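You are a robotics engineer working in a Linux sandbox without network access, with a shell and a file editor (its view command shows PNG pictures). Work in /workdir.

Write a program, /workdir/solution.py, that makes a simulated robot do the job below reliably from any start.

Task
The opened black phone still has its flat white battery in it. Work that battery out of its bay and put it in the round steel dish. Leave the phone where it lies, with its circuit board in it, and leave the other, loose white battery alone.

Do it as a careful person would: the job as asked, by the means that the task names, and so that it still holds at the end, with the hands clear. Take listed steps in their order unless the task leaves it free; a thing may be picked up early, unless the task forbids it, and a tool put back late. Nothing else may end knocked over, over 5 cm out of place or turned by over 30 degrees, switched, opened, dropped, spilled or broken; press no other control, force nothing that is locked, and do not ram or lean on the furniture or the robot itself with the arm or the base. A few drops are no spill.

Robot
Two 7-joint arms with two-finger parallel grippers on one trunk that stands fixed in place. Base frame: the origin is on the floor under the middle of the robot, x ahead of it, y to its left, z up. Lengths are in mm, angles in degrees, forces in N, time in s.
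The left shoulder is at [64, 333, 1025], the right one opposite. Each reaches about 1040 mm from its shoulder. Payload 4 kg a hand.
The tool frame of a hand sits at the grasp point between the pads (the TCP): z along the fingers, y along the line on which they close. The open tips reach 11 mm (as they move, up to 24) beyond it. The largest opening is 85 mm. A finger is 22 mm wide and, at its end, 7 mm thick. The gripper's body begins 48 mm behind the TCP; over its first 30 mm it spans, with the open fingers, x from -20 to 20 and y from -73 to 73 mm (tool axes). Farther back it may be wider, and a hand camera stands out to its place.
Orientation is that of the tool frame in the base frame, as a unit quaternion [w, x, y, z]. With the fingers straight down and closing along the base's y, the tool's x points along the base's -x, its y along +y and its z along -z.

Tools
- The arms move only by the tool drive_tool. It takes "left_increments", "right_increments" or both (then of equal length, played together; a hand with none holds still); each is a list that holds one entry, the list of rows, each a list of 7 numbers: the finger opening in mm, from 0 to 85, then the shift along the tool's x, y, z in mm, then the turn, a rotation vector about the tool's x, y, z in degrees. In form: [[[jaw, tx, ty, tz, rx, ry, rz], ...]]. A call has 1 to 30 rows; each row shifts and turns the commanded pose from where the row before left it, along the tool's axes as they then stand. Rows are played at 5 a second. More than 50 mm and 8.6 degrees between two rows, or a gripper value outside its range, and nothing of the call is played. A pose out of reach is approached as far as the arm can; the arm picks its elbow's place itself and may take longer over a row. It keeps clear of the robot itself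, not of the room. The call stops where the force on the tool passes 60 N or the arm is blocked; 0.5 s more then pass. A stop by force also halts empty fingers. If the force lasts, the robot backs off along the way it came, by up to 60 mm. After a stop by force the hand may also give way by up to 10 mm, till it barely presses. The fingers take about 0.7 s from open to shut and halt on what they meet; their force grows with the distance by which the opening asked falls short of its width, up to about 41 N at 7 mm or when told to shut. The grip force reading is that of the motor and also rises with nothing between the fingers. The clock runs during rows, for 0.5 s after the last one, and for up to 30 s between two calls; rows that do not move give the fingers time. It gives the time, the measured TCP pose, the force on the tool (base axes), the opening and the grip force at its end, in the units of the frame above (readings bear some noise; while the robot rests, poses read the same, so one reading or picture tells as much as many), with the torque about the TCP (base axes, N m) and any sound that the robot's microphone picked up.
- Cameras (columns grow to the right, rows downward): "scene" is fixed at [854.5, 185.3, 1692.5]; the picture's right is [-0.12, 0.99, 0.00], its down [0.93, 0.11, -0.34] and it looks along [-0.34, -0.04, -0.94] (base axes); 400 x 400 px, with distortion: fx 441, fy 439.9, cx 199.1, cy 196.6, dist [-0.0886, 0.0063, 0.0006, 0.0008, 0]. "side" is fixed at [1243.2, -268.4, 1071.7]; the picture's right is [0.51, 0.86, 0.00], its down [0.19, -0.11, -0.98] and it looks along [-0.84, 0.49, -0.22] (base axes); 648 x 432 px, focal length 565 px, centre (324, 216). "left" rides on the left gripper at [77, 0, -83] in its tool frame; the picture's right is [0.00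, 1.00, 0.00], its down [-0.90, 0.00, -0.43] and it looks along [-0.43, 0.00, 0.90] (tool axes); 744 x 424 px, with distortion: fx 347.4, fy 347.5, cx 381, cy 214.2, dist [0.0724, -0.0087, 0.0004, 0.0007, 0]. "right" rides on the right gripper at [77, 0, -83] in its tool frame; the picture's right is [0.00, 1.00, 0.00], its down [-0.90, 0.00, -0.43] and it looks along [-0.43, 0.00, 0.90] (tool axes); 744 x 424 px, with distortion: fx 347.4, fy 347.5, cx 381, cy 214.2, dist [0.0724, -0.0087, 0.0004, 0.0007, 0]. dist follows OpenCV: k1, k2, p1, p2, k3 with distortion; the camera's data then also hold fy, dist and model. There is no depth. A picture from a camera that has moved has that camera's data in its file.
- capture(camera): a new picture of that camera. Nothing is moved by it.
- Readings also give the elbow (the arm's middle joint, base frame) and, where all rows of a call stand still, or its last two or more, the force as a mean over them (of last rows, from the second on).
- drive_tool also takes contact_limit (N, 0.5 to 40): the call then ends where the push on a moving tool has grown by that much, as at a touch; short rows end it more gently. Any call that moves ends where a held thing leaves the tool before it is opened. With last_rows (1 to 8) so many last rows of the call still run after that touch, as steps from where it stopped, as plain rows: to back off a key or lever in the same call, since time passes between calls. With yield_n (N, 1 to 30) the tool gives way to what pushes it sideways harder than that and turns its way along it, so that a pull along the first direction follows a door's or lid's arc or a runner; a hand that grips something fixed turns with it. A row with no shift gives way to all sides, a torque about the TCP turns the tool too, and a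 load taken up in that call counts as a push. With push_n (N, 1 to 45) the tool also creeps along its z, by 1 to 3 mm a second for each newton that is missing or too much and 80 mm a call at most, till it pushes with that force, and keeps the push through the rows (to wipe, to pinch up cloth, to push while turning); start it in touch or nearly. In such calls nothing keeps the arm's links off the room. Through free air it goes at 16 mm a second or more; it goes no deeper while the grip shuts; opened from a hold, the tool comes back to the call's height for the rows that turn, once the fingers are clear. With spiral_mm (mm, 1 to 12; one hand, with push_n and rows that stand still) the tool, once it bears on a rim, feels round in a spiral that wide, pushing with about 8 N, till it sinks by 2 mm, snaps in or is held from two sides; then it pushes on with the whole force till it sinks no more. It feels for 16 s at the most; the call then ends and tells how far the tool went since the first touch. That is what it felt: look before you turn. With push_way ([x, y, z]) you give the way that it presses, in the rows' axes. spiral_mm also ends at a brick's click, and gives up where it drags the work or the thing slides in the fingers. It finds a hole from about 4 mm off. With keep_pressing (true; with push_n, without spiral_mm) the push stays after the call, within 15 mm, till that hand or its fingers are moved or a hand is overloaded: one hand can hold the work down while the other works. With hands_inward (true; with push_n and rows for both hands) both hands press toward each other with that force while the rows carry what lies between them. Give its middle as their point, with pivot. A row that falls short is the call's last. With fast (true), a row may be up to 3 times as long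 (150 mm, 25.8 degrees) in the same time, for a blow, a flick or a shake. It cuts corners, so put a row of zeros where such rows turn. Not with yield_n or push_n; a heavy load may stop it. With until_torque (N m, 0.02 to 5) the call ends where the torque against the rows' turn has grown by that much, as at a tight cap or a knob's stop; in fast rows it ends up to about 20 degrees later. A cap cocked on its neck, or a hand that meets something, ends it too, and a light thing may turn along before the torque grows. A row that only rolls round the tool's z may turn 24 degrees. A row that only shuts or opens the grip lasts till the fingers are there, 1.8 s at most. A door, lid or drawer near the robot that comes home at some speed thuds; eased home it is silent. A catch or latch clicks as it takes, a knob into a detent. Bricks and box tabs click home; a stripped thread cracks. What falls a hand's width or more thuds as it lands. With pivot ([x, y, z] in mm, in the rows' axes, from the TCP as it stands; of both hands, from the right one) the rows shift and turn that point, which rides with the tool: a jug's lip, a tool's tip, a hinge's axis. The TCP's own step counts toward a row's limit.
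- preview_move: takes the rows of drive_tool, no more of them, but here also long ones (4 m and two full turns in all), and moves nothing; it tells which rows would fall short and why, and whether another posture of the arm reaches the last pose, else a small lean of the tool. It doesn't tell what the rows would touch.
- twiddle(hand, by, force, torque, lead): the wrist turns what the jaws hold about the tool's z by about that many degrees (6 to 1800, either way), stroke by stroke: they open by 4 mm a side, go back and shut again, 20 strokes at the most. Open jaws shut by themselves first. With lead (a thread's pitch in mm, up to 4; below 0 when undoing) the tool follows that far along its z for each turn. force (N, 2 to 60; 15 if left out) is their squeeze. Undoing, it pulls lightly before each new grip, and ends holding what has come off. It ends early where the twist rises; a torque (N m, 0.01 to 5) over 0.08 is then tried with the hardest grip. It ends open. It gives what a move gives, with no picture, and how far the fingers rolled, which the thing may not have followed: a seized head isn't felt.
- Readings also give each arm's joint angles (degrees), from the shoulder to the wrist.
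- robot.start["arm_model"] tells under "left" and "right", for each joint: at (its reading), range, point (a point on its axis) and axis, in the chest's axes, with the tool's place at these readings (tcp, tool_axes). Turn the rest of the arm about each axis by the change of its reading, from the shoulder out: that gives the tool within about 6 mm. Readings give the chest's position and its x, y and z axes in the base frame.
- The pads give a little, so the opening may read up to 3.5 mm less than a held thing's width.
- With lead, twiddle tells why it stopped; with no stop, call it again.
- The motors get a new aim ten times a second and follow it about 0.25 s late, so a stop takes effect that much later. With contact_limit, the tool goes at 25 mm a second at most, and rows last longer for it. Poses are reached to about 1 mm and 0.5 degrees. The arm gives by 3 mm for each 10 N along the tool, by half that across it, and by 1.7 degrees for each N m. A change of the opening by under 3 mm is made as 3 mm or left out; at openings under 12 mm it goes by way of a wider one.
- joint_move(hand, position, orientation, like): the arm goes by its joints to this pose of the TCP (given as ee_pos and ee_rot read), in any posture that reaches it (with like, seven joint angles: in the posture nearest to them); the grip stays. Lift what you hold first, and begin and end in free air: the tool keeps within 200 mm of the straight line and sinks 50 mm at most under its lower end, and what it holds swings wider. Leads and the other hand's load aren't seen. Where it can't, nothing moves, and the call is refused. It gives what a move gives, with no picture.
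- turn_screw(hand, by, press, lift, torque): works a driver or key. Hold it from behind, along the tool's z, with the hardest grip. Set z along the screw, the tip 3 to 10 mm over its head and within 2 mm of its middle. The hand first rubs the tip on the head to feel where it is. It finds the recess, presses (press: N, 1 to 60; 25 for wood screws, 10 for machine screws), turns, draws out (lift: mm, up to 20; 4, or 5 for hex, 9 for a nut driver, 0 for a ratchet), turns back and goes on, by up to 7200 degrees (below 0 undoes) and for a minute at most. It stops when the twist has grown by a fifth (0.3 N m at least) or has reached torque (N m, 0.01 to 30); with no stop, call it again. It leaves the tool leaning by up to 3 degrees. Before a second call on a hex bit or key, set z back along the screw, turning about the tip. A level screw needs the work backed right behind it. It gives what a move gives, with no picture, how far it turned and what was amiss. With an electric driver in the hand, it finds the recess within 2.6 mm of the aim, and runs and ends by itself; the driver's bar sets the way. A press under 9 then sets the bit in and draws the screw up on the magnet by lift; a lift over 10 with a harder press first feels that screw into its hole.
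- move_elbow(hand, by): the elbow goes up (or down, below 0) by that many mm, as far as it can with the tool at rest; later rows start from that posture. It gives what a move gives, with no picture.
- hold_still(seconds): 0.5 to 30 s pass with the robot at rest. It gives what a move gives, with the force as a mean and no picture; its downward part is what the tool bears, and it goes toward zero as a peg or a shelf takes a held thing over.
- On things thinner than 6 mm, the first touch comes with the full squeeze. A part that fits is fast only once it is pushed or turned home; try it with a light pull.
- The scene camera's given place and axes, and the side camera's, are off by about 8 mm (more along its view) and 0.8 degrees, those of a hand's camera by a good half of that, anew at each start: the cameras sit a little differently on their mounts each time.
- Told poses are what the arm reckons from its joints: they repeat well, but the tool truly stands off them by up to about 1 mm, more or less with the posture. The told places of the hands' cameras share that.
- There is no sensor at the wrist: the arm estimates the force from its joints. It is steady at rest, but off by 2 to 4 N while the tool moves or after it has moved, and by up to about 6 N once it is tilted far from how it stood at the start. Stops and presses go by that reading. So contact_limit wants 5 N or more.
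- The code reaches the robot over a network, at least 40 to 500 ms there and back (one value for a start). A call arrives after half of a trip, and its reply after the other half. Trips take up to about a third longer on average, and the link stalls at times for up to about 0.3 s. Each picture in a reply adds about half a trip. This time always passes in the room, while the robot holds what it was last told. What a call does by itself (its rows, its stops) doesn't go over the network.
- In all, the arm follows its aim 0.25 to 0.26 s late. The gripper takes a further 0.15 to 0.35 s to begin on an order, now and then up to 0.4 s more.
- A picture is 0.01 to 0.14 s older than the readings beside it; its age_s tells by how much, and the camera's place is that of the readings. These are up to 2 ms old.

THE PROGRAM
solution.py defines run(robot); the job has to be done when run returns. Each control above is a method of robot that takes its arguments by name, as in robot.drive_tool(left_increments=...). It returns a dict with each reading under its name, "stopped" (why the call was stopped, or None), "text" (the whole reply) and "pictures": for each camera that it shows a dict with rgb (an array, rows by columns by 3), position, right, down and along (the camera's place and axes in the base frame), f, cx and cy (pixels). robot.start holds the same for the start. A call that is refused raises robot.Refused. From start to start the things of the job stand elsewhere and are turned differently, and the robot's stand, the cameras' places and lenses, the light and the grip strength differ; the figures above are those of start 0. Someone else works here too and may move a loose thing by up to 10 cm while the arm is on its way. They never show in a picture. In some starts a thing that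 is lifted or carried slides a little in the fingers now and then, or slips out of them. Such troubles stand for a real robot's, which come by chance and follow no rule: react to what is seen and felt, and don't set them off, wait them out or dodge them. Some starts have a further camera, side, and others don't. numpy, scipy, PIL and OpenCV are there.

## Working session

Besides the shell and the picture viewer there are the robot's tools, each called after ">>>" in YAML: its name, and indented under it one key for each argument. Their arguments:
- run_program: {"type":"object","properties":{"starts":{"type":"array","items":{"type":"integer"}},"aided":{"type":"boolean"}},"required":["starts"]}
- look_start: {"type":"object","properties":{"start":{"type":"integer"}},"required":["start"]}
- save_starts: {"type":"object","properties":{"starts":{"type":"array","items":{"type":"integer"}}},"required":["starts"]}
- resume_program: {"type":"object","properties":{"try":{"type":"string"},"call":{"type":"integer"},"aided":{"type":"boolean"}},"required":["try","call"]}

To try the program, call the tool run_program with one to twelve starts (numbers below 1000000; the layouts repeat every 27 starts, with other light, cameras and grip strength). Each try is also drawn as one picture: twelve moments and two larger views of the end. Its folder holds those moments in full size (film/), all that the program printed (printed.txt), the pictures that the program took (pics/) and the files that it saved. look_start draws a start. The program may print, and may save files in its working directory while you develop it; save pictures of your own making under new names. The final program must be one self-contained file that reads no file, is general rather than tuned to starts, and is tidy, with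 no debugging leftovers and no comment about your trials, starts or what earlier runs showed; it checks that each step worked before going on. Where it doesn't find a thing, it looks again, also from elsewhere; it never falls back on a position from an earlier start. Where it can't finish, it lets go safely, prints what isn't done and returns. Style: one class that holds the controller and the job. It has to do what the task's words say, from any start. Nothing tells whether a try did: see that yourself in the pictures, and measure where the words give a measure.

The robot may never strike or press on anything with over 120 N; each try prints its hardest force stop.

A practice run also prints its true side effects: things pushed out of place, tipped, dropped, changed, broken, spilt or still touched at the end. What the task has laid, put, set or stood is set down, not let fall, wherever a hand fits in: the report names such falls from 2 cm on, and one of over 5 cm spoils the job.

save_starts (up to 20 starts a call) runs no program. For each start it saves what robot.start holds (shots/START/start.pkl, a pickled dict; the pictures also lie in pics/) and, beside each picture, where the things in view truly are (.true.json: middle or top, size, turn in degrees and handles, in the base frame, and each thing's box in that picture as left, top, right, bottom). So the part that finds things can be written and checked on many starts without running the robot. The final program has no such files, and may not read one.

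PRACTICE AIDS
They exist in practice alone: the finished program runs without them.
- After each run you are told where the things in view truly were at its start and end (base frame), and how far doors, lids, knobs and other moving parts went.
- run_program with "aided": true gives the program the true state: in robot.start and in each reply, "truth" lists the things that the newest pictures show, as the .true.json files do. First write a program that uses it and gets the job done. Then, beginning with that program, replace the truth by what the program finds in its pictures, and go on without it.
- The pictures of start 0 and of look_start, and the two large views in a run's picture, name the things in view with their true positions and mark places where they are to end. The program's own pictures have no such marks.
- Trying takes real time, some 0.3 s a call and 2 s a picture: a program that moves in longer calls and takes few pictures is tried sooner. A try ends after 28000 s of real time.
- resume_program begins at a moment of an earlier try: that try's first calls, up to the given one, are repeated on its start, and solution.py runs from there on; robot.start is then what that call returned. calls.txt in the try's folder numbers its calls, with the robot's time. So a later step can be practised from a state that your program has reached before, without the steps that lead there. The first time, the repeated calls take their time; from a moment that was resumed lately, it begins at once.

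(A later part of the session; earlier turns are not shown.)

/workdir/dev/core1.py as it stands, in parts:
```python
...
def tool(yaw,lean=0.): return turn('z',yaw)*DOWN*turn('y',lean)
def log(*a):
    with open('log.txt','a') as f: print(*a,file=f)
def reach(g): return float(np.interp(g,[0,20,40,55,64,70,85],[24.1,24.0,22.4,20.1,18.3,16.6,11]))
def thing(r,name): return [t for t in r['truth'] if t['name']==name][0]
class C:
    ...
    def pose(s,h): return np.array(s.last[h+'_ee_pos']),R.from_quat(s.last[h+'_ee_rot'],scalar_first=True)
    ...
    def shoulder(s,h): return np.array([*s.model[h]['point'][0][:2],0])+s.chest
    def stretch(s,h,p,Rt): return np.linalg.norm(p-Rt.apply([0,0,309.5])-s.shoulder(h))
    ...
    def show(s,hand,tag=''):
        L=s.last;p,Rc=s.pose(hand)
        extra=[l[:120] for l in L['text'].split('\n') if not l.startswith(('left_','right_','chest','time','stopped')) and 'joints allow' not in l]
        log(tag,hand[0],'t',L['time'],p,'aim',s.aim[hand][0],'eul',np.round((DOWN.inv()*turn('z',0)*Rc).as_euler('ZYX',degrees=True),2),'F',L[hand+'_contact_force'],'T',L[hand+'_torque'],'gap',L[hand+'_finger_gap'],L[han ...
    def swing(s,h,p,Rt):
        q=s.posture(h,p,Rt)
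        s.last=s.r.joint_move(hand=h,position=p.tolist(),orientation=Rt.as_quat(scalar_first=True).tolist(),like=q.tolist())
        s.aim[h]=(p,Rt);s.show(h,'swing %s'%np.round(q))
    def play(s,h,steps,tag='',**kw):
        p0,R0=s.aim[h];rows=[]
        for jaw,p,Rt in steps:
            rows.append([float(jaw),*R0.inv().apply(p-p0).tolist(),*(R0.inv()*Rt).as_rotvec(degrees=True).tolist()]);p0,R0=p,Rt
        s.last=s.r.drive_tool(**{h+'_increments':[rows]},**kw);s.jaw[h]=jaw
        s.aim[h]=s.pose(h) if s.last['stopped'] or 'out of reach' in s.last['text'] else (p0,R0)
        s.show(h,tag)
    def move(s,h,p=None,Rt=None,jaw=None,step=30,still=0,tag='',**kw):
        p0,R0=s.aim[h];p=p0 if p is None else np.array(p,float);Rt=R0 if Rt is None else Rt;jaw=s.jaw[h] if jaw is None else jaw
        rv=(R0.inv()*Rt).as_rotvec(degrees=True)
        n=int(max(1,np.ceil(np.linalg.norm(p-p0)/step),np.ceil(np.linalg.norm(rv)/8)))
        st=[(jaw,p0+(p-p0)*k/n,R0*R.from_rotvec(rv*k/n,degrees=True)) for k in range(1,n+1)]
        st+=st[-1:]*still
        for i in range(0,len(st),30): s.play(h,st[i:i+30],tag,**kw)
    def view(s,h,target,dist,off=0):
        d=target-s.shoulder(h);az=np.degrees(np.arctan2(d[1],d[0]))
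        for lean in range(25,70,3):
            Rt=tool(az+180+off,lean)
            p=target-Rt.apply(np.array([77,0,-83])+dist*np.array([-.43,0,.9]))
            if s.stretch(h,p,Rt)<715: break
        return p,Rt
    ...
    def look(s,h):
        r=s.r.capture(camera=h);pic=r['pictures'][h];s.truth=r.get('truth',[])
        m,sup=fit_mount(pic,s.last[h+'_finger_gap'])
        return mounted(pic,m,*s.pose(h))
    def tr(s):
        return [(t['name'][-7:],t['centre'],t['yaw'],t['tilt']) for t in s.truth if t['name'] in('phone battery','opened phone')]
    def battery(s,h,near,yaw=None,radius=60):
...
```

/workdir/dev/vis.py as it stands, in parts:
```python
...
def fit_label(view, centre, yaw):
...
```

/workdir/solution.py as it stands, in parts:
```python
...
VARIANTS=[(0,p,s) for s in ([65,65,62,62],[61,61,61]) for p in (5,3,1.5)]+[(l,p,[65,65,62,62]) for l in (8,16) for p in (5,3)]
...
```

```bash
cd /workdir && sed 's/ q \[.*//' runs/014_start25/log.txt | cut -c1-220 | grep -v '^R' | head -64; grep -n -i -A3 'left the tool' runs/014_start25/calls.txt | head -20; head -20 runs/014_start25/calls.txt
```

```text
swing [ 13.  36.   0. 100.  -0.  19.   0.] r t 8.1 [ 641.2 -190.5  860.8] aim [ 641.07 -190.66  860.72] eul [166.32  24.86  -0.19] F [0.7, 1.1, 0.8] T [-0.37, 0.19, 0.09] gap 85.2 0.2  
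 r t 9.1 [ 641.1 -190.6  860.9] aim [ 641.07 -190.66  860.72] eul [166.32  24.86  -0.19] F [0.8, 1.2, 0.8] T [-0.37, 0.2, 0.08] gap 85.2 0.0  
   seen [ 674.24 -185.73  769.76   88.24    0.01   -0.02] [0.84 0.62 0.92] [('battery', [673.0, -183.0, 767.0], -92.0, 0), ('d phone', [673.0, -170.0, 765.0], -92.0, 0)]
=== lean 0 press 5 [65, 65, 62, 62]
 r t 12.7 [ 674.  -185.6  798.7] aim [ 674.24 -185.73  798.92] eul [91.78  0.24  0.08] F [0.7, 1.6, 0.4] T [-0.24, 0.07, 0.12] gap 68.4 0.0  
   seen [ 673.84 -185.38  769.56   88.32   -0.46   -0.16] [0.95 0.56 1.  ] [('battery', [673.0, -183.0, 767.0], -92.0, 0), ('d phone', [673.0, -170.0, 765.0], -92.0, 0)]
 r t 14.3 [ 673.8 -185.7  790.6] aim [ 674.08 -185.51  790.95] eul [91.94  0.32  0.01] F [0.5, 1.4, 0.2] T [-0.04, 0.12, -0.01] gap 68.4 0.1  
touch r t 16.6 [ 674.2 -185.7  783.8] aim [ 674.2 -185.7  783.8] eul [91.94  0.16  0.  ] F [0.4, 1.8, 1.5] T [-0.21, 0.15, 0.04] gap 68.4 0.4 row 6 (right hand): the force on the tool ch 
press r t 17.6 [ 674.5 -185.4  783.4] aim [ 674.08 -185.51  778.8 ] eul [91.46 -0.16 -0.16] F [0.2, 1.2, 6.4] T [-0.19, 0.23, 0.01] gap 68.8 1.8  
lift r t 20.5 [ 673.6 -185.2  789.4] aim [ 673.6 -185.2  789.4] eul [91.46 -0.    0.16] F [1.3, 1.4, -1.7] T [-0.16, 0.09, -0.06] gap 67.2 2.9 row 7 (right hand): the held thing left the  
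    [('battery', [673.0, -183.0, 767.0], -92.0, 0), ('d phone', [673.0, -170.0, 765.0], -91.0, 0)]
 r t 22.6 [ 673.6 -185.1  789.3] aim [ 673.6 -185.2  789.4] eul [91.46 -0.    0.16] F [1.4, 1.3, -1.5] T [-0.13, 0.1, -0.06] gap 68.4 0.1  
=== lean 0 press 3 [65, 65, 62, 62]
 r t 23.6 [ 674.3 -185.2  798.8] aim [ 673.84 -185.38  798.73] eul [91.46 -0.    0.16] F [1.5, 1.6, -1.4] T [-0.21, 0.16, 0.0] gap 68.4 0.0  
   seen [ 673.96 -185.53  769.4    88.45   -0.5    -0.07] [0.95 0.55 1.  ] [('battery', [673.0, -183.0, 767.0], -92.0, 0), ('d phone', [673.0, -170.0, 765.0], -91.0, 0)]
 r t 25.2 [ 673.  -185.3  790.5] aim [ 673.5  -185.71  790.5 ] eul [91.46 -0.    0.16] F [0.5, 2.2, 0.6] T [-0.29, 0.25, 0.1] gap 68.4 0.0  
touch r t 27.2 [ 673.6 -185.3  783.8] aim [ 673.6 -185.3  783.8] eul [91.46 -0.    0.16] F [0.2, 2.1, 2.2] T [-0.28, 0.33, 0.1] gap 68.4 0.1 row 6 (right hand): the force on the tool ch 
press r t 28.2 [ 673.8 -185.4  783.4] aim [ 673.5  -185.71  780.8 ] eul [91.46  0.    0.  ] F [-0.1, 2.8, 5.0] T [-0.29, 0.35, 0.13] gap 68.8 1.3  
lift r t 30.6 [ 674.4 -185.3  788.4] aim [ 674.4 -185.3  788.4] eul [91.78  0.18 -0.97] F [0.7, 0.9, -0.1] T [-0.17, 0.4, -0.04] gap 62.8 0.0 row 5 (right hand): the held thing left the  
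    [('battery', [678.0, -183.0, 767.0], -92.0, 0), ('d phone', [678.0, -169.0, 765.0], -92.0, 0)]
 r t 32.6 [ 674.3 -185.1  788.2] aim [ 674.4 -185.3  788.4] eul [91.78  0.09 -0.89] F [0.8, 1.0, -0.2] T [-0.18, 0.4, -0.04] gap 68.0 0.0  
=== lean 0 press 1.5 [65, 65, 62, 62]
 r t 33.7 [ 674.  -185.1  798.5] aim [ 673.96 -185.53  798.57] eul [91.78  0.16  0.  ] F [1.5, 2.0, -1.0] T [-0.24, 0.52, 0.03] gap 67.6 0.0  
   seen [ 678.78 -185.5   768.59   88.26   -0.77   -0.32] [0.94 0.52 0.99] [('battery', [678.0, -183.0, 767.0], -92.0, 0), ('d phone', [678.0, -169.0, 765.0], -92.0, 0)]
 r t 35.4 [ 678.8 -185.4  789.9] aim [ 678.74 -185.93  789.82] eul [91.78  0.16  0.  ] F [0.4, 1.9, -0.3] T [-0.32, 0.41, -0.05] gap 68.0 0.0  
touch r t 37.3 [ 679.4 -185.3  783.7] aim [ 679.4 -185.3  783.7] eul [91.78  0.16  0.  ] F [1.1, 0.8, 2.5] T [-0.13, 0.49, 0.06] gap 68.0 0.5 row 6 (right hand): the force on the tool ch 
press r t 38.3 [ 679.2 -185.6  783.6] aim [ 678.74 -185.93  782.2 ] eul [91.78 -0.32 -0.17] F [2.5, 1.8, 3.7] T [-0.08, 0.54, 0.02] gap 68.0 0.8  
lift r t 40.5 [ 678.4 -186.7  787.5] aim [ 678.4 -186.7  787.5] eul [91.7   0.   -0.32] F [1.1, 2.5, 2.3] T [-0.42, 0.4, -0.03] gap 61.9 0.4 row 5 (right hand): the held thing left the  
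    [('battery', [681.0, -183.0, 767.0], -92.0, 0), ('d phone', [682.0, -169.0, 765.0], -92.0, 0)]
 r t 42.4 [ 678.3 -186.8  787.6] aim [ 678.4 -186.7  787.5] eul [91.62  0.   -0.32] F [0.9, 2.3, -0.5] T [-0.42, 0.5, -0.04] gap 68.0 0.0  
=== lean 0 press 5 [61, 61, 61]
 r t 43.4 [ 678.4 -185.4  797.7] aim [ 678.78 -185.5   797.76] eul [91.78 -0.    0.16] F [0.6, 1.1, -1.0] T [-0.13, 0.31, 0.0] gap 68.0 0.1  
   seen [ 681.6  -184.96  769.46   88.13   -0.7    -0.09] [0.94 0.55 0.98] [('battery', [681.0, -183.0, 767.0], -92.0, 0), ('d phone', [682.0, -169.0, 765.0], -92.0, 0)]
 r t 45.0 [ 682.4 -185.4  790.9] aim [ 681.98 -185.06  790.68] eul [91.78 -0.    0.16] F [0.1, 0.7, 0.4] T [-0.07, 0.1, 0.08] gap 68.0 0.0  
touch r t 47.0 [ 682.4 -184.8  783.8] aim [ 682.4 -184.8  783.8] eul [91.78 -0.    0.16] F [0.0, 0.9, 1.8] T [-0.08, 0.3, 0.05] gap 68.0 0.0 row 6 (right hand): the force on the tool ch 
press r t 48.0 [ 682.8 -184.8  783.3] aim [ 681.98 -185.06  778.8 ] eul [91.78  0.08 -0.24] F [-0.1, 0.5, 8.3] T [-0.13, 0.54, 0.11] gap 68.4 1.6  
lift r t 49.8 [ 681.4 -185.3  789.4] aim [ 681.4 -185.3  789.4] eul [91.94  0.   -0.16] F [1.3, 0.6, -1.0] T [-0.12, 0.3, 0.1] gap 61.6 0.1 row 5 (right hand): the held thing left the  
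    [('battery', [686.0, -182.0, 767.0], -92.0, 0), ('d phone', [686.0, -168.0, 765.0], -92.0, 0)]
 r t 51.8 [ 681.4 -185.1  789.3] aim [ 681.4 -185.3  789.4] eul [91.94  0.   -0.16] F [1.2, 0.7, -1.0] T [-0.13, 0.25, 0.07] gap 68.4 0.1  
=== lean 0 press 3 [61, 61, 61]
 r t 52.8 [ 681.3 -185.   798.9] aim [ 681.6  -184.96  798.62] eul [91.94  0.   -0.16] F [1.1, 1.0, -1.9] T [-0.27, 0.23, -0.03] gap 68.4 0.0  
   seen [ 686.3  -184.87  769.05   88.01   -0.6    -0.14] [0.94 0.51 0.98] [('battery', [686.0, -182.0, 767.0], -92.0, 0), ('d phone', [686.0, -168.0, 765.0], -92.0, 0)]
 r t 54.5 [ 686.  -184.8  790.4] aim [ 686.6  -184.83  789.94] eul [91.94  0.   -0.16] F [1.7, 1.4, 0.0] T [-0.37, 0.22, 0.1] gap 68.4 0.1  
touch r t 56.5 [ 686.5 -184.7  783.5] aim [ 686.5 -184.7  783.5] eul [91.94  0.   -0.16] F [1.6, 1.8, 1.5] T [-0.41, 0.39, 0.21] gap 68.4 0.5 row 6 (right hand): the force on the tool ch 
press r t 57.5 [ 686.8 -184.7  783.2] aim [ 686.6  -184.83  780.5 ] eul [91.94  0.   -0.16] F [0.8, 1.5, 5.1] T [-0.39, 0.49, 0.21] gap 68.8 1.5  
lift r t 59.4 [ 686.3 -184.9  787.9] aim [ 686.3 -184.9  787.9] eul [91.94  0.08  0.08] F [1.4, 1.5, -0.7] T [-0.31, 0.4, 0.0] gap 62.4 0.1 row 6 (right hand): the held thing left the  
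    [('battery', [686.0, -182.0, 767.0], -92.0, 0), ('d phone', [686.0, -168.0, 765.0], -92.0, 0)]
 r t 61.7 [ 686.2 -185.   787.9] aim [ 686.3 -184.9  787.9] eul [91.94  0.    0.  ] F [1.2, 1.6, -0.6] T [-0.33, 0.39, 0.0] gap 68.0 0.1  
=== lean 0 press 1.5 [61, 61, 61]
 r t 62.7 [ 686.2 -184.7  798.1] aim [ 686.3  -184.87  798.21] eul [91.94  0.16  0.  ] F [1.2, 1.3, -1.2] T [-0.36, 0.37, -0.02] gap 68.0 0.1  
   seen [ 686.87 -184.37  769.22   87.81   -0.76   -0.18] [0.94 0.5  0.99] [('battery', [686.0, -182.0, 767.0], -92.0, 0), ('d phone', [686.0, -168.0, 765.0], -92.0, 0)]
 r t 64.3 [ 686.2 -184.9  790.5] aim [ 686.97 -184.54  790.5 ] eul [91.94  0.    0.  ] F [1.2, 0.6, -0.7] T [-0.26, 0.21, 0.03] gap 68.0 0.0  
touch r t 66.3 [ 687.2 -184.6  783.8] aim [ 687.2 -184.6  783.8] eul [91.94  0.    0.  ] F [0.8, -0.1, 1.0] T [-0.08, 0.22, 0.04] gap 68.0 0.2 row 6 (right hand): the force on the tool ch 
press r t 67.3 [ 687.1 -184.5  783.7] aim [ 686.97 -184.54  782.3 ] eul [92.43  0.   -0.16] F [2.9, 0.4, 2.7] T [-0.08, 0.29, 0.05] gap 68.0 0.7  
lift r t 69.3 [ 686.1 -184.8  788.8] aim [ 686.1 -184.8  788.8] eul [92.43 -0.08  0.08] F [2.2, 0.9, -0.9] T [-0.15, 0.48, -0.14] gap 57.1 0.0 row 6 (right hand): the held thing left the  
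    [('battery', [686.0, -182.0, 767.0], -92.0, 0), ('d phone', [687.0, -168.0, 765.0], -92.0, 0)]
 r t 71.5 [ 686.3 -184.9  788.6] aim [ 686.1 -184.8  788.8] eul [92.43 -0.    0.16] F [2.3, 1.0, -1.4] T [-0.15, 0.46, -0.13] gap 68.4 0.0  
=== lean 8 press 5 [65, 65, 62, 62]
 r t 72.7 [ 687.3 -176.6  800.2] aim [ 687.19 -175.88  799.75] eul [92.27  7.95 -0.  ] F [0.6, 0.7, -1.5] T [-0.12, 0.16, -0.06] gap 68.4 0.0  
   seen [ 686.61 -184.85  769.03   87.65   -0.62   -0.06] [0.92 0.61 0.97] [('battery', [686.0, -182.0, 767.0], -92.0, 0), ('d phone', [687.0, -168.0, 765.0], -92.0, 0)]
 r t 74.4 [ 687.1 -176.   790.9] aim [ 686.85 -175.63  791.11] eul [92.27  7.95 -0.  ] F [1.1, 1.1, -0.9] T [-0.23, 0.13, 0.04] gap 68.4 0.0  
touch r t 76.3 [ 687.  -175.9  784.9] aim [ 687.  -175.9  784.9] eul [92.27  7.95 -0.  ] F [-0.2, 1.0, 0.8] T [-0.37, -0.01, -0.12] gap 68.4 0.3 row 6 (right hand): the force on the tool ch 
press r t 77.4 [ 687.3 -175.8  784.5] aim [ 686.85 -175.63  779.9 ] eul [92.18  7.95 -0.17] F [-0.6, 0.7, 6.2] T [-0.44, 0.01, -0.09] gap 68.8 1.8  
lift r t 80.0 [ 686.6 -175.9  790.6] aim [ 686.6 -175.9  790.6] eul [92.28  8.11 -0.  ] F [1.1, 2.3, -1.3] T [-0.35, 0.1, -0.14] gap 64.8 2.5 row 7 (right hand): the held thing left the  
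1 8.1 s joint_move
2 9.1 s drive_tool
3 9.2 s capture
4 12.7 s drive_tool
5 12.8 s capture
6 14.3 s drive_tool
7 16.6 s drive_tool
8 17.6 s drive_tool
9 20.5 s drive_tool
10 20.6 s capture
11 22.6 s drive_tool
12 23.6 s drive_tool
13 23.7 s capture
14 25.2 s drive_tool
15 27.2 s drive_tool
16 28.2 s drive_tool
17 30.6 s drive_tool
18 30.7 s capture
19 32.6 s drive_tool
20 33.7 s drive_tool
```

```bash
cd /workdir && pip list 2>/dev/null | head -30; cat > dev/x2.py <<'E'
def run(robot):
    c=C(robot)
    B=np.array(thing(robot.start,'phone battery')['centre'])+[0,0,2.]
    h=min(c.aim,key=lambda h:np.linalg.norm(B-c.shoulder(h)))
    o='left' if h=='right' else 'right'
    c.swing(h,*c.view(h,B,200));c.move(h,still=1)
    b=c.battery(h,B)
    base=-92 if h=='right' else 88
    def target(b,lean,up,gap=68,u=0):
        yaw=base+(b[3]-base+90)%180-90
        Rt=tool(yaw,lean)
        return b[:3]+[0,u,up]-Rt.apply([-11 if lean>2 else 0,0,reach(gap)]),Rt
    def state(tag):
        v=c.look(h);q,su=fit_label(v,b[:3],b[3]);L=c.last;p,Rt=c.pose(h)
        log('R %-12s tcp %s aim %s roll %.2f gap %.1f grip %.1f F %s bat %s rel %s %s %s'%(tag,p,c.aim[h][0],np.degrees(Rt.apply([0,1,0])[2]),L[h+'_finger_gap'],L[h+'_grip_force'],L[h+'_contact_force'],q[[0,2,3,4,5]],Rt.inv().apply(q[:3]-p)[1:],[t[1][0] for t in c.tr()],(L['stopped'] or '')[18:40]))
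    for u,seq in VARIANTS:
        log('R ===',u,seq)
        p,Rt=target(b,0,12,u=u);c.move(h,p,Rt,68,still=1)
        b=c.battery(h,b[:3],radius=25)
        p,Rt=target(b,0,4,u=u);err=c.pose(h)[0]-c.aim[h][0]
        c.move(h,p-err,Rt,68,still=1);pz=p[2]-4
        c.move(h,c.aim[h][0]-[0,0,12],step=2,contact_limit=6,tag='touch');state('touch')
        p0=c.pose(h)[0];p1=np.r_[p[:2]-err[:2],p0[2]]
        for dz,j in seq:
            c.move(h,p1+[0,0,dz],Rt,j,still=1);state('%s %s'%(dz,j))
        c.move(h,jaw=68,still=2)
E
mk(){ cat dev/vis.py dev/core1.py > solution.py; echo "$2" >> solution.py; cat $1 >> solution.py; }
mk dev/x2.py "VARIANTS=[(-30,[]),(-15,[]),(15,[]),(30,[]),(0,[(0,68),(0,62.3),(1,62.3),(2,62.3),(4,62.3),(0,62.3)]),(0,[(-3,68),(-3,62.3),(0,62.3),(1,62.3),(2,62.3),(4,62.3),(0,62.3)]),(0,[(-3,68),(-3,61),(0,61),(1,61),(2,61),(4,61),(0,61)])]"
```

```text
(no output)
```

>>> run_program:
  starts: [25]
  aided: true

```text
start 25: the program ran to its end; ended at 96 s after 85 calls; force stops 0; side effects: none; picture: runs/015_start25/film.png
truly, at the start (base frame, mm): phone battery middle [673.0, -183.0, 767.0], turned -92.0 degrees; steel parts dish middle [941.0, 60.0, 781.0], turned 92.0 degrees; camera gasket middle [682.0, -24.0, 763.0], turned -58.0 degrees; sprung arm of the tweezers middle [656.0, -314.0, 767.0], turned to 4.2 degrees (shut 4.0, open 0.0); steel tweezers middle [657.0, -312.0, 763.0], turned 52.0 degrees
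truly, at the end (base frame, mm): phone battery middle [676.0, -182.0, 767.0], turned -92.0 degrees; steel parts dish middle [941.0, 60.0, 781.0], turned 92.0 degrees; opened phone middle [676.0, -169.0, 765.0], turned -92.0 degrees; repair mat middle [725.0, -192.0, 762.0], turned -90.0 degrees; main board middle [678.0, -114.0, 766.0], turned -92.0 degrees; board screw middle [675.0, -112.0, 764.0], turned -92.0 degrees; power key middle [787.0, -121.0, 763.0], turned -142.0 degrees; sprung arm of the tweezers middle [656.0, -314.0, 767.0], turned to 4.2 degrees (shut 4.0, open 0.0); cleaning brush middle [788.0, -250.0, 772.0], turned -118.0 degrees; pry tool middle [726.0, -307.0, 763.0], turned -126.0 degrees; steel tweezers middle [658.0, -312.0, 763.0], turned 52.0 degrees; speaker cover middle [753.0, -67.0, 763.0], turned -104.0 degrees; fingerprint sensor middle [789.0, -98.0, 763.0], turned -94.0 degrees; camera gasket middle [682.0, -24.0, 763.0], turned -58.0 degrees; sim card middle [820.0, -112.0, 762.0], turned -88.0 degrees; precision screwdriver middle [814.0, -289.0, 770.0], turned -120.0 degrees
truly, parts that move: sprung arm of the tweezers turns from 4 (shut) to 0 (open) degrees: 4.2 at the start, 4.2 to 4.2 on the way, 4.2 at the end; screwdriver swivel cap turns from 0 (shut) to 360 (open) degrees: -0 at the start, -0 to -0 on the way, -0 at the end
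```

```bash
cd /workdir && grep -h '^R ' runs/015_start25/log.txt | tr -s ' '
```

```text
R === -30 []
R touch tcp [ 673.9 -214.8 783.7] aim [ 673.9 -214.8 783.7] roll 0.08 gap 68.4 grip 0.5 F [0.8, 1.5, 1.3] bat [673.63 769.35 88.25 -0.41 -0.14] rel [-1.11 14.48] [673.0, 673.0] right hand): the force
R === -15 []
R touch tcp [ 674.6 -200.4 783.7] aim [ 674.6 -200.4 783.7] roll 0.01 gap 68.4 grip 0.0 F [1.7, 0.6, 1.2] bat [673.62 769.72 88.1 -0.05 -0.22] rel [-1.44 13.9 ] [673.0, 673.0] right hand): the force
R === 15 []
R touch tcp [ 673.7 -170.7 783.7] aim [ 673.7 -170.7 783.7] roll 0.08 gap 68.4 grip 0.5 F [1.0, 0.8, 3.6] bat [673.28 769.34 87.99 -0.37 -0.02] rel [-0. 14.3] [673.0, 673.0] right hand): the force
R === 30 []
R touch tcp [ 673.4 -155.6 783.7] aim [ 673.4 -155.6 783.7] roll 0.17 gap 68.4 grip 0.0 F [-0.2, 1.1, 2.9] bat [673.63 776.68 88.3 10.32 -0.34] rel [1.11 7.19] [673.0, 673.0] right hand): the force
R === 0 [(0, 68), (0, 62.3), (1, 62.3), (2, 62.3), (4, 62.3), (0, 62.3)]
R touch tcp [ 674.2 -185.8 784. ] aim [ 674.2 -185.8 784. ] roll -0.24 gap 68.0 grip 0.0 F [0.3, 1.0, 1.1] bat [673.72 769.1 87.94 -0.32 -0.18] rel [-0.42 14.9 ] [673.0, 673.0] right hand): the force
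R 0 68 tcp [ 672.5 -185.9 783.9] aim [ 673.22 -185.75 784. ] roll -0.00 gap 68.0 grip 0.1 F [1.1, 0.9, -0.2] bat [673.56 769. 87.93 -0.54 -0.11] rel [ 1.05 14.9 ] [673.0, 673.0] 
R 0 62.3 tcp [ 673.4 -185.9 785.1] aim [ 673.22 -185.75 784. ] roll 0.24 gap 63.1 grip 2.0 F [1.6, 1.0, 1.4] bat [673.5 769.35 87.97 -0.2 -0.07] rel [ 0.01 15.75] [673.0, 673.0] 
R 1 62.3 tcp [ 673. -185.9 785.1] aim [ 673.22 -185.75 785. ] roll 0.08 gap 63.1 grip 2.3 F [2.7, 1.1, 0.9] bat [673.05 769.43 88. -0.25 -0.02] rel [ 0.01 15.67] [672.0, 673.0] 
R 2 62.3 tcp [ 672.6 -185.7 785.2] aim [ 673.22 -185.75 786. ] roll -0.00 gap 63.1 grip 2.1 F [1.4, 0.9, -0.4] bat [672.65 769.59 87.97 -0.37 0.1 ] rel [ 0.02 15.61] [672.0, 673.0] 
R 4 62.3 tcp [ 672.7 -185.8 787.1] aim [ 673.22 -185.75 788. ] roll -0.08 gap 63.1 grip 2.5 F [1.1, 0.6, -2.6] bat [672.7 771.49 88.02 -0.26 0.19] rel [-0. 15.61] [672.0, 673.0] 
R 0 62.3 tcp [ 672.8 -185.8 785.1] aim [ 673.22 -185.75 784. ] roll 0.08 gap 63.1 grip 2.0 F [1.8, 0.4, 1.8] bat [672.86 769.4 88. -0.21 0. ] rel [ 0.01 15.7 ] [672.0, 673.0] 
R === 0 [(-3, 68), (-3, 62.3), (0, 62.3), (1, 62.3), (2, 62.3), (4, 62.3), (0, 62.3)]
R touch tcp [ 673.2 -185. 783.8] aim [ 673.2 -185. 783.8] roll 0.08 gap 68.0 grip 0.4 F [0.4, 1.3, 1.6] bat [672.8 769.37 87.94 -0.28 -0. ] rel [-0.42 14.43] [672.0, 673.0] right hand): the force
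R -3 68 tcp [ 673.6 -185. 783.6] aim [ 673.98 -185.07 780.8 ] roll 0.24 gap 68.4 grip 1.3 F [-0.8, 1.1, 5.4] bat [673.07 769.51 87.97 -0.11 -0.15] rel [-0.59 14.09] [672.0, 673.0] 
R -3 62.3 tcp [ 675.5 -184.8 787.6] aim [ 673.98 -185.07 780.8 ] roll 0.08 gap 59.2 grip 3.8 F [-1.5, 0.2, 9.8] bat [675.14 768.72 87.92 -0.57 -0.24] rel [-0.37 18.88] [675.0, 674.0] 
R 0 62.3 tcp [ 675.4 -184.7 787.9] aim [ 673.98 -185.07 783.8 ] roll 0.24 gap 59.2 grip 2.3 F [0.7, 1.0, 5.4] bat [675.26 769.4 87.91 -0.35 -0.25] rel [-0.21 18.5 ] [675.0, 674.0] 
R 1 62.3 tcp [ 675.2 -184.8 788. ] aim [ 673.98 -185.07 784.8 ] roll 0.24 gap 58.8 grip 2.2 F [1.7, 1.3, 4.4] bat [675.16 769.09 87.86 -0.29 -0.17] rel [-0.1 18.91] [674.0, 674.0] 
R 2 62.3 tcp [ 675.1 -184.9 788.1] aim [ 673.98 -185.07 785.8 ] roll 0.08 gap 58.8 grip 1.5 F [0.2, 0.3, 3.3] bat [675.03 769.15 87.87 -0.27 -0.01] rel [-0.08 18.95] [674.0, 674.0] 
R 4 62.3 tcp [ 675. -184.7 788.3] aim [ 673.98 -185.07 787.8 ] roll 0.00 gap 58.3 grip 1.1 F [1.5, 0.7, 1.1] bat [674.88 768.83 88.08 -0.33 0.07] rel [-0.09 19.47] [674.0, 674.0] 
R 0 62.3 tcp [ 674.7 -184.8 788.1] aim [ 673.98 -185.07 783.8 ] roll 0.08 gap 58.8 grip 1.5 F [0.8, 1.2, 6.8] bat [674.65 769.41 88.22 -0.31 -0.25] rel [-0.06 18.69] [674.0, 674.0] 
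R === 0 [(-3, 68), (-3, 61), (0, 61), (1, 61), (2, 61), (4, 61), (0, 61)]
R touch tcp [ 675.7 -184.9 783.6] aim [ 675.7 -184.9 783.6] roll -0.08 gap 68.4 grip 0.0 F [1.4, 1.7, 2.4] bat [674.42 769.04 87.96 -0.24 0.12] rel [-1.24 14.56] [674.0, 674.0] right hand): the force
R -3 68 tcp [ 675.4 -185. 783.4] aim [ 674.84 -185.09 780.6 ] roll -0.00 gap 68.8 grip 1.5 F [2.4, 2.9, 5.6] bat [674.31 769.5 87.91 -0.16 0.14] rel [-1.08 13.9 ] [674.0, 674.0] 
R -3 61 tcp [ 675.1 -184.7 786.8] aim [ 675.1 -184.7 786.8] roll 0.24 gap 61.9 grip 0.8 F [1.5, 1.4, 4.2] bat [677.14 774.95 87.28 -0.25 -0.12] rel [ 1.91 11.86] [675.0, 675.0] right hand): the held 
R 0 61 tcp [ 675. -184.5 788.2] aim [ 674.84 -185.09 783.6 ] roll 0.32 gap 58.3 grip 2.8 F [1.2, 0.8, 9.4] bat [676.55 770.82 88.69 0.15 -0.78] rel [ 1.44 17.39] [675.0, 675.0] 
R 1 61 tcp [ 675.3 -184.5 788.2] aim [ 674.84 -185.09 784.6 ] roll 0.32 gap 58.3 grip 3.6 F [0.8, 1.8, 9.0] bat [676.83 770.74 88.74 0.15 -0.82] rel [ 1.42 17.47] [676.0, 675.0] 
R 2 61 tcp [ 675.1 -184.5 788.3] aim [ 674.84 -185.09 785.6 ] roll 0.41 gap 58.0 grip 1.5 F [2.5, 2.0, 7.6] bat [676.73 770.37 88.39 0.07 -0.58] rel [ 1.49 17.94] [676.0, 676.0] 
R 4 61 tcp [ 675.1 -184.6 788.5] aim [ 674.84 -185.09 787.6 ] roll 0.32 gap 57.6 grip 0.6 F [2.3, 2.3, 4.9] bat [676.68 770.03 88.31 -0.09 -0.61] rel [ 1.48 18.48] [676.0, 676.0] 
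R 0 61 tcp [ 675.5 -184.6 788.1] aim [ 674.84 -185.09 783.6 ] roll 0.32 gap 58.3 grip 3.3 F [0.8, 1.7, 10.0] bat [677.02 770.63 88.64 0.29 -0.76] rel [ 1.41 17.47] [676.0, 676.0] 
```

```bash
cd /workdir && cat > dev/x3.py <<'E'
def run(robot):
    c=C(robot)
    B=np.array(thing(robot.start,'phone battery')['centre'])+[0,0,2.]
    h=min(c.aim,key=lambda h:np.linalg.norm(B-c.shoulder(h)))
    c.swing(h,*c.view(h,B,200));c.move(h,still=1)
    b=c.battery(h,B)
    base=-92 if h=='right' else 88
    def target(b,lean,up,gap=68):
        yaw=base+(b[3]-base+90)%180-90
        Rt=tool(yaw,lean)
        return b[:3]+[0,0,up]-Rt.apply([-8 if lean>2 else 0,0,reach(gap)]),Rt
    for need in range(0,40):
        if c.stretch(h,*target(b,need,14))<731:break
    for lean,dz,seq in VARIANTS:
        lean=max(lean,need)
        p,Rt=target(b,lean,12);c.move(h,p,Rt,68,still=1)
        b=c.battery(h,b[:3],radius=25)
        p,Rt=target(b,lean,4)
        c.move(h,p,Rt,68,still=1);pz=p[2]-4
        c.move(h,c.aim[h][0]-[0,0,12],step=2,contact_limit=6,tag='touch')
        depth=pz-c.pose(h)[0][2];lat=Rt.inv().apply(c.pose(h)[0]-p)[1]
        p0=c.pose(h)[0];p1=np.r_[p[:2],p0[2]+dz]
        c.play(h,[(68,p1,Rt)]+[(j,p1,Rt) for j in seq],tag='close');L=c.last
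        o='lean %d dz %.1f %s: roll0 %.1f depth %.1f lat %.1f | rise %.1f F %.1f gap %.1f %.1f N'%(lean,dz,seq,b[5],depth,lat,c.pose(h)[0][2]-p0[2],L[h+'_contact_force'][2],L[h+'_finger_gap'],L[h+'_grip_force'])
        c.move(h,p1+[0,0,6],step=3,still=8,tag='lift');L=c.last;st=L['stopped']
        q,su=fit_label(c.look(h),b[:3]+[0,0,3],b[3])
        log('R',o,'| gap %.1f %.1f N stop %d up %.1f tilt %s'%(L[h+'_finger_gap'],L[h+'_grip_force'],bool(st),q[2]-b[2],q[4:].round(1)),[t[1] for t in c.tr()])
        if not st: c.move(h,p1+[0,0,.5],step=3,still=1)
        c.move(h,jaw=68,still=2)
E
cat > dev/mk.sh <<'E'
cat dev/vis.py dev/core1.py > solution.py; echo "$2" >> solution.py; cat $1 >> solution.py
E
sh dev/mk.sh dev/x3.py "VARIANTS=[(0,dz,s) for s in ([62.3,62.3],[65.5,65.5,62.3,62.3]) for dz in (0,0.7,1.4)]+[(l,dz,[62.3,62.3]) for l in (8,16) for dz in (0,0.7,1.4)]"
```

```text
(no output)
```

>>> run_program:
  starts: [25,20,0]
  aided: true

```text
start 25: the program ran to its end; ended at 160 s after 111 calls; force stops 0; side effects: none; picture: runs/016_start25/film.png
truly, at the start (base frame, mm): phone battery middle [673.0, -183.0, 767.0], turned -92.0 degrees; steel parts dish middle [941.0, 60.0, 781.0], turned 92.0 degrees; camera gasket middle [682.0, -24.0, 763.0], turned -58.0 degrees; sprung arm of the tweezers middle [656.0, -314.0, 767.0], turned to 4.2 degrees (shut 4.0, open 0.0); steel tweezers middle [657.0, -312.0, 763.0], turned 52.0 degrees
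truly, at the end (base frame, mm): phone battery middle [669.0, -182.0, 767.0], turned -92.0 degrees; steel parts dish middle [941.0, 60.0, 781.0], turned 92.0 degrees; opened phone middle [669.0, -169.0, 765.0], turned -92.0 degrees; repair mat middle [725.0, -192.0, 762.0], turned -90.0 degrees; main board middle [671.0, -114.0, 766.0], turned -92.0 degrees; board screw middle [668.0, -112.0, 764.0], turned -92.0 degrees; sprung arm of the tweezers middle [656.0, -314.0, 767.0], turned to 4.2 degrees (shut 4.0, open 0.0); power key middle [787.0, -121.0, 763.0], turned -142.0 degrees; cleaning brush middle [788.0, -250.0, 772.0], turned -118.0 degrees; pry tool middle [726.0, -307.0, 763.0], turned -126.0 degrees; steel tweezers middle [658.0, -312.0, 763.0], turned 52.0 degrees; speaker cover middle [753.0, -67.0, 763.0], turned -104.0 degrees; fingerprint sensor middle [789.0, -98.0, 763.0], turned -94.0 degrees; camera gasket middle [682.0, -24.0, 763.0], turned -58.0 degrees; sim card middle [820.0, -112.0, 762.0], turned -88.0 degrees; precision screwdriver middle [814.0, -289.0, 770.0], turned -120.0 degrees
truly, parts that move: sprung arm of the tweezers turns from 4 (shut) to 0 (open) degrees: 4.2 at the start, 4.2 to 4.2 on the way, 4.2 at the end; screwdriver swivel cap turns from 0 (shut) to 360 (open) degrees: -0 at the start, -0 to -0 on the way, -0 at the end

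start 20: the program ran to its end; ended at 168 s after 111 calls; force stops 0; side effects: none; picture: runs/016_start20/film.png
truly, at the start (base frame, mm): phone battery middle [673.0, 48.0, 767.0], turned -92.0 degrees; steel parts dish middle [721.0, 367.0, 781.0], turned -53.0 degrees; sprung arm of the tweezers middle [656.0, -83.0, 767.0], turned to 4.2 degrees (shut 4.0, open 0.0); steel tweezers middle [658.0, -81.0, 763.0], turned 52.0 degrees; opened phone middle [673.0, 61.0, 765.0], turned -92.0 degrees; pry tool middle [726.0, -76.0, 763.0], turned -126.0 degrees; main board middle [675.0, 116.0, 766.0], turned -92.0 degrees; repair mat middle [725.0, 39.0, 762.0], turned -90.0 degrees
truly, at the end (base frame, mm): phone battery middle [676.0, 46.0, 767.0], turned -92.0 degrees; steel parts dish middle [721.0, 367.0, 781.0], turned -53.0 degrees; opened phone middle [676.0, 60.0, 765.0], turned -92.0 degrees; repair mat middle [725.0, 39.0, 762.0], turned -90.0 degrees; main board middle [678.0, 115.0, 766.0], turned -92.0 degrees; sprung arm of the tweezers middle [656.0, -84.0, 767.0], turned to 4.2 degrees (shut 4.0, open 0.0); cleaning brush middle [788.0, -19.0, 772.0], turned -118.0 degrees; pry tool middle [726.0, -76.0, 763.0], turned -126.0 degrees; steel tweezers middle [658.0, -81.0, 763.0], turned 52.0 degrees; fingerprint sensor middle [789.0, 133.0, 763.0], turned -94.0 degrees; speaker cover middle [753.0, 164.0, 763.0], turned -104.0 degrees; sim card middle [820.0, 119.0, 762.0], turned -88.0 degrees; camera gasket middle [682.0, 207.0, 763.0], turned -58.0 degrees; precision screwdriver middle [814.0, -59.0, 770.0], turned -120.0 degrees; sim card middle [820.0, 140.0, 762.0], turned 3.0 degrees; sim tray middle [813.0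, 162.0, 765.0], turned -85.0 degrees
truly, parts that move: sprung arm of the tweezers turns from 4 (shut) to 0 (open) degrees: 4.2 at the start, 4.2 to 4.2 on the way, 4.2 at the end; screwdriver swivel cap turns from 0 (shut) to 360 (open) degrees: -0 at the start, -0 to -0 on the way, -0 at the end

start 0: the program ran to its end; ended at 161 s after 111 calls; force stops 0; side effects: none; picture: runs/016_start0/film.png
truly, at the start (base frame, mm): phone battery middle [755.0, 34.0, 767.0], turned -92.0 degrees; steel parts dish middle [697.0, 360.0, 781.0], turned -168.0 degrees; sprung arm of the tweezers middle [738.0, -97.0, 767.0], turned to 4.2 degrees (shut 4.0, open 0.0); steel tweezers middle [740.0, -95.0, 763.0], turned 52.0 degrees
truly, at the end (base frame, mm): phone battery middle [749.0, 33.0, 768.0], turned -92.0 degrees; steel parts dish middle [697.0, 360.0, 781.0], turned -168.0 degrees; opened phone middle [749.0, 47.0, 765.0], turned -92.0 degrees; repair mat middle [807.0, 25.0, 762.0], turned -90.0 degrees; main board middle [751.0, 102.0, 766.0], turned -92.0 degrees; sprung arm of the tweezers middle [738.0, -98.0, 767.0], turned to 4.2 degrees (shut 4.0, open 0.0); steel tweezers middle [740.0, -95.0, 763.0], turned 52.0 degrees; pry tool middle [808.0, -90.0, 763.0], turned -126.0 degrees; cleaning brush middle [870.0, -33.0, 772.0], turned -118.0 degrees; speaker cover middle [835.0, 150.0, 763.0], turned -104.0 degrees; fingerprint sensor middle [871.0, 119.0, 763.0], turned -94.0 degrees; camera gasket middle [764.0, 193.0, 763.0], turned -58.0 degrees; sim card middle [902.0, 105.0, 762.0], turned -88.0 degrees; precision screwdriver middle [896.0, -73.0, 770.0], turned -120.0 degrees; sim card middle [902.0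, 126.0, 762.0], turned 3.0 degrees; sim tray middle [895.0, 148.0, 765.0], turned -85.0 degrees
truly, parts that move: sprung arm of the tweezers turns from 4 (shut) to 0 (open) degrees: 4.2 at the start, 4.2 to 4.2 on the way, 4.2 at the end
```

```bash
cd /workdir && for s in 25 20 0; do grep -h '^R ' runs/016_start$s/log.txt | tr -s ' ' | sed 's/\.0,/,/g; s/\.0\]/]/g'; echo; done
```

```text
R lean 0 dz 0.0 [62.3, 62.3]: roll0 -0.2 depth 2.9 lat -0.2 | rise 3.9 F 4.3 gap 60.0 2.5 N | gap 63.1 0.1 N stop 0 up -0.0 tilt [-0.4 -0.2] [[673, -183, 767], [674, -170, 765]]
R lean 0 dz 0.7 [62.3, 62.3]: roll0 -0.0 depth 2.3 lat 0.4 | rise 1.2 F 1.7 gap 62.8 2.7 N | gap 62.8 2.2 N stop 0 up 4.7 tilt [-0.5 0.1] [[672, -183, 771], [673, -170, 765]]
R lean 0 dz 1.4 [62.3, 62.3]: roll0 -0.1 depth 2.7 lat -0.5 | rise 1.3 F 0.5 gap 62.8 0.3 N | gap 62.8 0.0 N stop 0 up -0.6 tilt [-0.5 -0.2] [[673, -182, 767], [673, -170, 765]]
R lean 0 dz 0.0 [65.5, 65.5, 62.3, 62.3]: roll0 -0.3 depth 2.8 lat 0.0 | rise 1.6 F 3.1 gap 62.8 6.5 N | gap 62.8 7.2 N stop 0 up 4.3 tilt [-0.2 0.2] [[673, -182, 771], [673, -170, 765]]
R lean 0 dz 0.7 [65.5, 65.5, 62.3, 62.3]: roll0 -0.1 depth 1.6 lat 0.8 | rise 0.5 F 0.6 gap 62.8 1.8 N | gap 62.4 0.0 N stop 0 up 0.2 tilt [-0.3 -0.2] [[672, -183, 767], [673, -170, 765]]
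R lean 0 dz 1.4 [65.5, 65.5, 62.3, 62.3]: roll0 -0.2 depth 2.7 lat 0.1 | rise 1.8 F 2.0 gap 62.8 1.0 N | gap 62.8 0.0 N stop 0 up -0.1 tilt [-0.7 -0. ] [[671, -183, 767], [672, -170, 765]]
R lean 8 dz 0.0 [62.3, 62.3]: roll0 -0.2 depth 2.2 lat -0.6 | rise 1.3 F 4.1 gap 62.8 7.0 N | gap 62.8 6.8 N stop 0 up 4.2 tilt [-0.3 -0.3] [[671, -183, 770], [671, -170, 765]]
R lean 8 dz 0.7 [62.3, 62.3]: roll0 -0.2 depth 1.2 lat 0.7 | rise 0.1 F 2.5 gap 62.8 1.4 N | gap 62.8 1.1 N stop 0 up 3.8 tilt [-0.2 -0. ] [[670, -182, 771], [670, -170, 765]]
R lean 8 dz 1.4 [62.3, 62.3]: roll0 -2.3 depth 4.1 lat -0.7 | rise 1.6 F 0.3 gap 63.1 0.3 N | gap 63.1 0.0 N stop 0 up -1.7 tilt [-0.5 -0.2] [[669, -182, 767], [670, -170, 765]]
R lean 16 dz 0.0 [62.3, 62.3]: roll0 0.1 depth 1.7 lat 0.4 | rise 1.2 F 3.3 gap 62.8 3.2 N | gap 62.8 3.0 N stop 0 up 4.0 tilt [-0.4 0.1] [[668, -182, 771], [669, -169, 765]]
R lean 16 dz 0.7 [62.3, 62.3]: roll0 0.2 depth 1.9 lat -0.4 | rise 1.3 F 2.6 gap 63.1 0.7 N | gap 62.8 0.1 N stop 0 up 0.0 tilt [-0.8 -0. ] [[668, -182, 767], [669, -169, 765]]
R lean 16 dz 1.4 [62.3, 62.3]: roll0 -0.1 depth 1.8 lat 0.2 | rise 1.4 F 0.6 gap 63.1 0.4 N | gap 62.8 0.0 N stop 0 up -0.4 tilt [-0.7 0.1] [[668, -182, 767], [669, -169, 765]]

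R lean 0 dz 0.0 [62.3, 62.3]: roll0 -0.0 depth 2.8 lat -0.7 | rise 3.2 F 5.9 gap 61.2 0.8 N | gap 63.6 0.0 N stop 0 up 4.2 tilt [0.6 0.6] [[672, 48, 767], [673, 61, 765]]
R lean 0 dz 0.7 [62.3, 62.3]: roll0 -0.1 depth 2.6 lat 0.2 | rise 3.0 F 5.0 gap 63.3 0.8 N | gap 62.9 0.0 N stop 0 up 0.5 tilt [ 0. -0.] [[676, 47, 767], [676, 61, 765]]
R lean 0 dz 1.4 [62.3, 62.3]: roll0 -0.1 depth 2.5 lat 0.3 | rise 1.8 F 1.3 gap 62.9 1.6 N | gap 61.9 0.1 N stop 0 up 0.0 tilt [ 0.5 -0.1] [[676, 47, 767], [676, 61, 765]]
R lean 0 dz 0.0 [65.5, 65.5, 62.3, 62.3]: roll0 -0.1 depth 3.2 lat -1.0 | rise 3.3 F 4.3 gap 63.3 0.3 N | gap 62.3 0.0 N stop 0 up -0.6 tilt [0.4 0.2] [[677, 47, 767], [677, 61, 765]]
R lean 0 dz 0.7 [65.5, 65.5, 62.3, 62.3]: roll0 -0.2 depth 2.9 lat 0.6 | rise 3.6 F 2.1 gap 62.9 0.0 N | gap 62.3 0.2 N stop 0 up 4.1 tilt [ 2.9 -0.9] [[679, 46, 767], [679, 60, 765]]
R lean 0 dz 1.4 [65.5, 65.5, 62.3, 62.3]: roll0 0.1 depth 2.7 lat -1.6 | rise 1.8 F 3.3 gap 62.9 0.5 N | gap 62.9 0.1 N stop 0 up 0.4 tilt [ 0.2 -0.2] [[678, 47, 767], [679, 60, 765]]
R lean 8 dz 0.0 [62.3, 62.3]: roll0 0.1 depth 2.7 lat 0.7 | rise 1.4 F 2.3 gap 63.3 0.0 N | gap 62.9 0.1 N stop 0 up 0.0 tilt [0.4 0.2] [[677, 47, 767], [678, 60, 765]]
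R lean 8 dz 0.7 [62.3, 62.3]: roll0 -0.2 depth 2.4 lat -0.9 | rise 0.7 F -0.7 gap 72.0 0.1 N | gap 62.9 0.0 N stop 0 up 0.6 tilt [ 0.2 -0. ] [[676, 47, 767], [677, 60, 765]]
R lean 8 dz 1.4 [62.3, 62.3]: roll0 -0.1 depth 2.1 lat -0.5 | rise 2.0 F -0.3 gap 62.9 0.5 N | gap 62.3 0.2 N stop 0 up 0.3 tilt [0.4 0. ] [[676, 47, 767], [677, 60, 765]]
R lean 16 dz 0.0 [62.3, 62.3]: roll0 0.0 depth 2.1 lat 0.3 | rise 1.1 F 0.7 gap 72.4 0.1 N | gap 62.3 0.1 N stop 0 up -0.4 tilt [0.4 0.1] [[677, 46, 767], [677, 60, 765]]
R lean 16 dz 0.7 [62.3, 62.3]: roll0 -0.1 depth 2.0 lat 0.1 | rise 1.2 F 2.9 gap 63.3 0.4 N | gap 63.3 0.1 N stop 0 up 0.4 tilt [ 0.1 -0.1] [[676, 46, 767], [677, 60, 765]]
R lean 16 dz 1.4 [62.3, 62.3]: roll0 0.0 depth 1.8 lat -0.7 | rise 1.7 F 0.8 gap 62.9 1.6 N | gap 62.9 1.7 N stop 0 up 6.1 tilt [1.2 0.1] [[675, 46, 772], [676, 60, 765]]

R lean 18 dz 0.0 [62.3, 62.3]: roll0 -0.0 depth 2.3 lat -0.4 | rise 1.8 F 2.2 gap 62.8 2.0 N | gap 62.8 1.9 N stop 0 up 3.9 tilt [ 0. -0.] [[754, 34, 771], [755, 47, 765]]
R lean 18 dz 0.7 [62.3, 62.3]: roll0 -0.2 depth 2.2 lat 0.3 | rise 1.0 F 1.7 gap 63.2 0.5 N | gap 62.8 0.0 N stop 0 up -0.5 tilt [0.2 0. ] [[754, 34, 767], [754, 47, 765]]
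R lean 18 dz 1.4 [62.3, 62.3]: roll0 -0.2 depth 2.1 lat -0.8 | rise 1.4 F 0.6 gap 63.2 0.3 N | gap 62.8 0.0 N stop 0 up -0.6 tilt [0.3 0.1] [[753, 34, 767], [754, 47, 765]]
R lean 18 dz 0.0 [65.5, 65.5, 62.3, 62.3]: roll0 -0.1 depth 2.0 lat -0.3 | rise 1.3 F 2.9 gap 62.8 3.3 N | gap 62.8 2.6 N stop 0 up 3.4 tilt [0.1 0.2] [[752, 34, 771], [753, 47, 765]]
R lean 18 dz 0.7 [65.5, 65.5, 62.3, 62.3]: roll0 -0.3 depth 2.2 lat 0.6 | rise 1.3 F 0.1 gap 62.8 6.4 N | gap 62.8 6.8 N stop 0 up 4.4 tilt [-0. -0.1] [[752, 33, 771], [752, 47, 765]]
R lean 18 dz 1.4 [65.5, 65.5, 62.3, 62.3]: roll0 -0.0 depth 3.9 lat 0.5 | rise 2.1 F 0.7 gap 62.8 13.1 N | gap 62.8 13.2 N stop 0 up 5.3 tilt [ 1.1 -0.2] [[751, 33, 773], [752, 47, 765]]
R lean 18 dz 0.0 [62.3, 62.3]: roll0 -0.2 depth 3.4 lat 0.1 | rise 1.3 F 2.6 gap 63.2 1.2 N | gap 62.8 1.1 N stop 0 up 3.3 tilt [1.1 0.2] [[750, 34, 772], [751, 47, 765]]
R lean 18 dz 0.7 [62.3, 62.3]: roll0 -0.0 depth 1.8 lat 0.1 | rise 1.5 F 1.5 gap 62.8 10.4 N | gap 62.8 10.3 N stop 0 up 5.7 tilt [-0.2 -0.1] [[749, 34, 772], [750, 47, 765]]
R lean 18 dz 1.4 [62.3, 62.3]: roll0 -0.1 depth 1.8 lat -0.1 | rise 1.4 F 1.2 gap 62.8 1.2 N | gap 62.8 1.1 N stop 0 up 5.6 tilt [ 0.1 -0.1] [[749, 34, 772], [750, 47, 765]]
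R lean 18 dz 0.0 [62.3, 62.3]: roll0 -0.0 depth 2.3 lat 0.1 | rise 1.3 F 3.2 gap 62.8 7.2 N | gap 62.8 7.5 N stop 0 up 3.9 tilt [ 0.1 -0. ] [[749, 34, 771], [750, 47, 765]]
R lean 18 dz 0.7 [62.3, 62.3]: roll0 -0.2 depth 2.7 lat 0.2 | rise 1.7 F 2.0 gap 62.8 1.7 N | gap 62.8 0.0 N stop 0 up 0.0 tilt [ 0.4 -0. ] [[748, 34, 767], [749, 47, 765]]
R lean 18 dz 1.4 [62.3, 62.3]: roll0 -0.2 depth 1.9 lat -0.1 | rise 1.5 F 0.1 gap 62.8 3.2 N | gap 62.8 3.0 N stop 0 up 5.2 tilt [-0. 0.1] [[748, 33, 772], [749, 47, 765]]
```

```bash
cd /workdir && python - <<'E'
s=open('dev/x3.py').read()
s=s.replace("c.play(h,[(68,p1,Rt)]+[(j,p1,Rt) for j in seq],tag='close');L=c.last","""c.move(h,p1,Rt,tag='raise');g0=c.last[h+'_finger_gap'];r0=c.pose(h)[0][2]-p0[2];t0=c.last['time']
        c.last=robot.drive_tool(**{h+'_increments':[[[j,0,0,0,0,0,0] for j in seq]]});c.jaw[h]=seq[-1];c.show(h,'close');L=c.last""")
s=s.replace("o='lean %d dz %.1f %s: roll0 %.1f depth %.1f lat %.1f | rise %.1f F %.1f gap %.1f %.1f N'%(lean,dz,seq,b[5],depth,lat,c.pose(h)[0][2]-p0[2],L[h+'_contact_force'][2],L[h+'_finger_gap'],L[h+'_grip_force'])",
"o='%s L%d dz%.1f %s: lat %.1f g %.1f r %.1f>%.1f t %.1f gap %.1f %.0fN'%('COCKED' if abs(b[5])>1.2 or abs(b[4])>1.5 else '',lean,dz,seq[-1],lat,g0,r0,c.pose(h)[0][2]-p0[2],L['time']-t0,L[h+'_finger_gap'],L[h+'_grip_force'])")
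s=s.replace("""log('R',o,'| gap %.1f %.1f N stop %d up %.1f tilt %s'%(L[h+'_finger_gap'],L[h+'_grip_force'],bool(st),q[2]-b[2],q[4:].round(1)),[t[1] for t in c.tr()])""",
"""log('R',o,'> %.0fN'%L[h+'_grip_force'],'stop' if st else '','OK' if c.tr()[0][1][2]>769 else 'FAIL',c.tr()[0][1][2],'roll %.1f'%q[5])""")
open('dev/x3.py','w').write(s)
E
sh dev/mk.sh dev/x3.py "VARIANTS=[(l,dz,[j,j]) for l in (18,10,0) for dz in (1.5,0.8) for j in (62,61.5,60)]"
```

```text
(no output)
```

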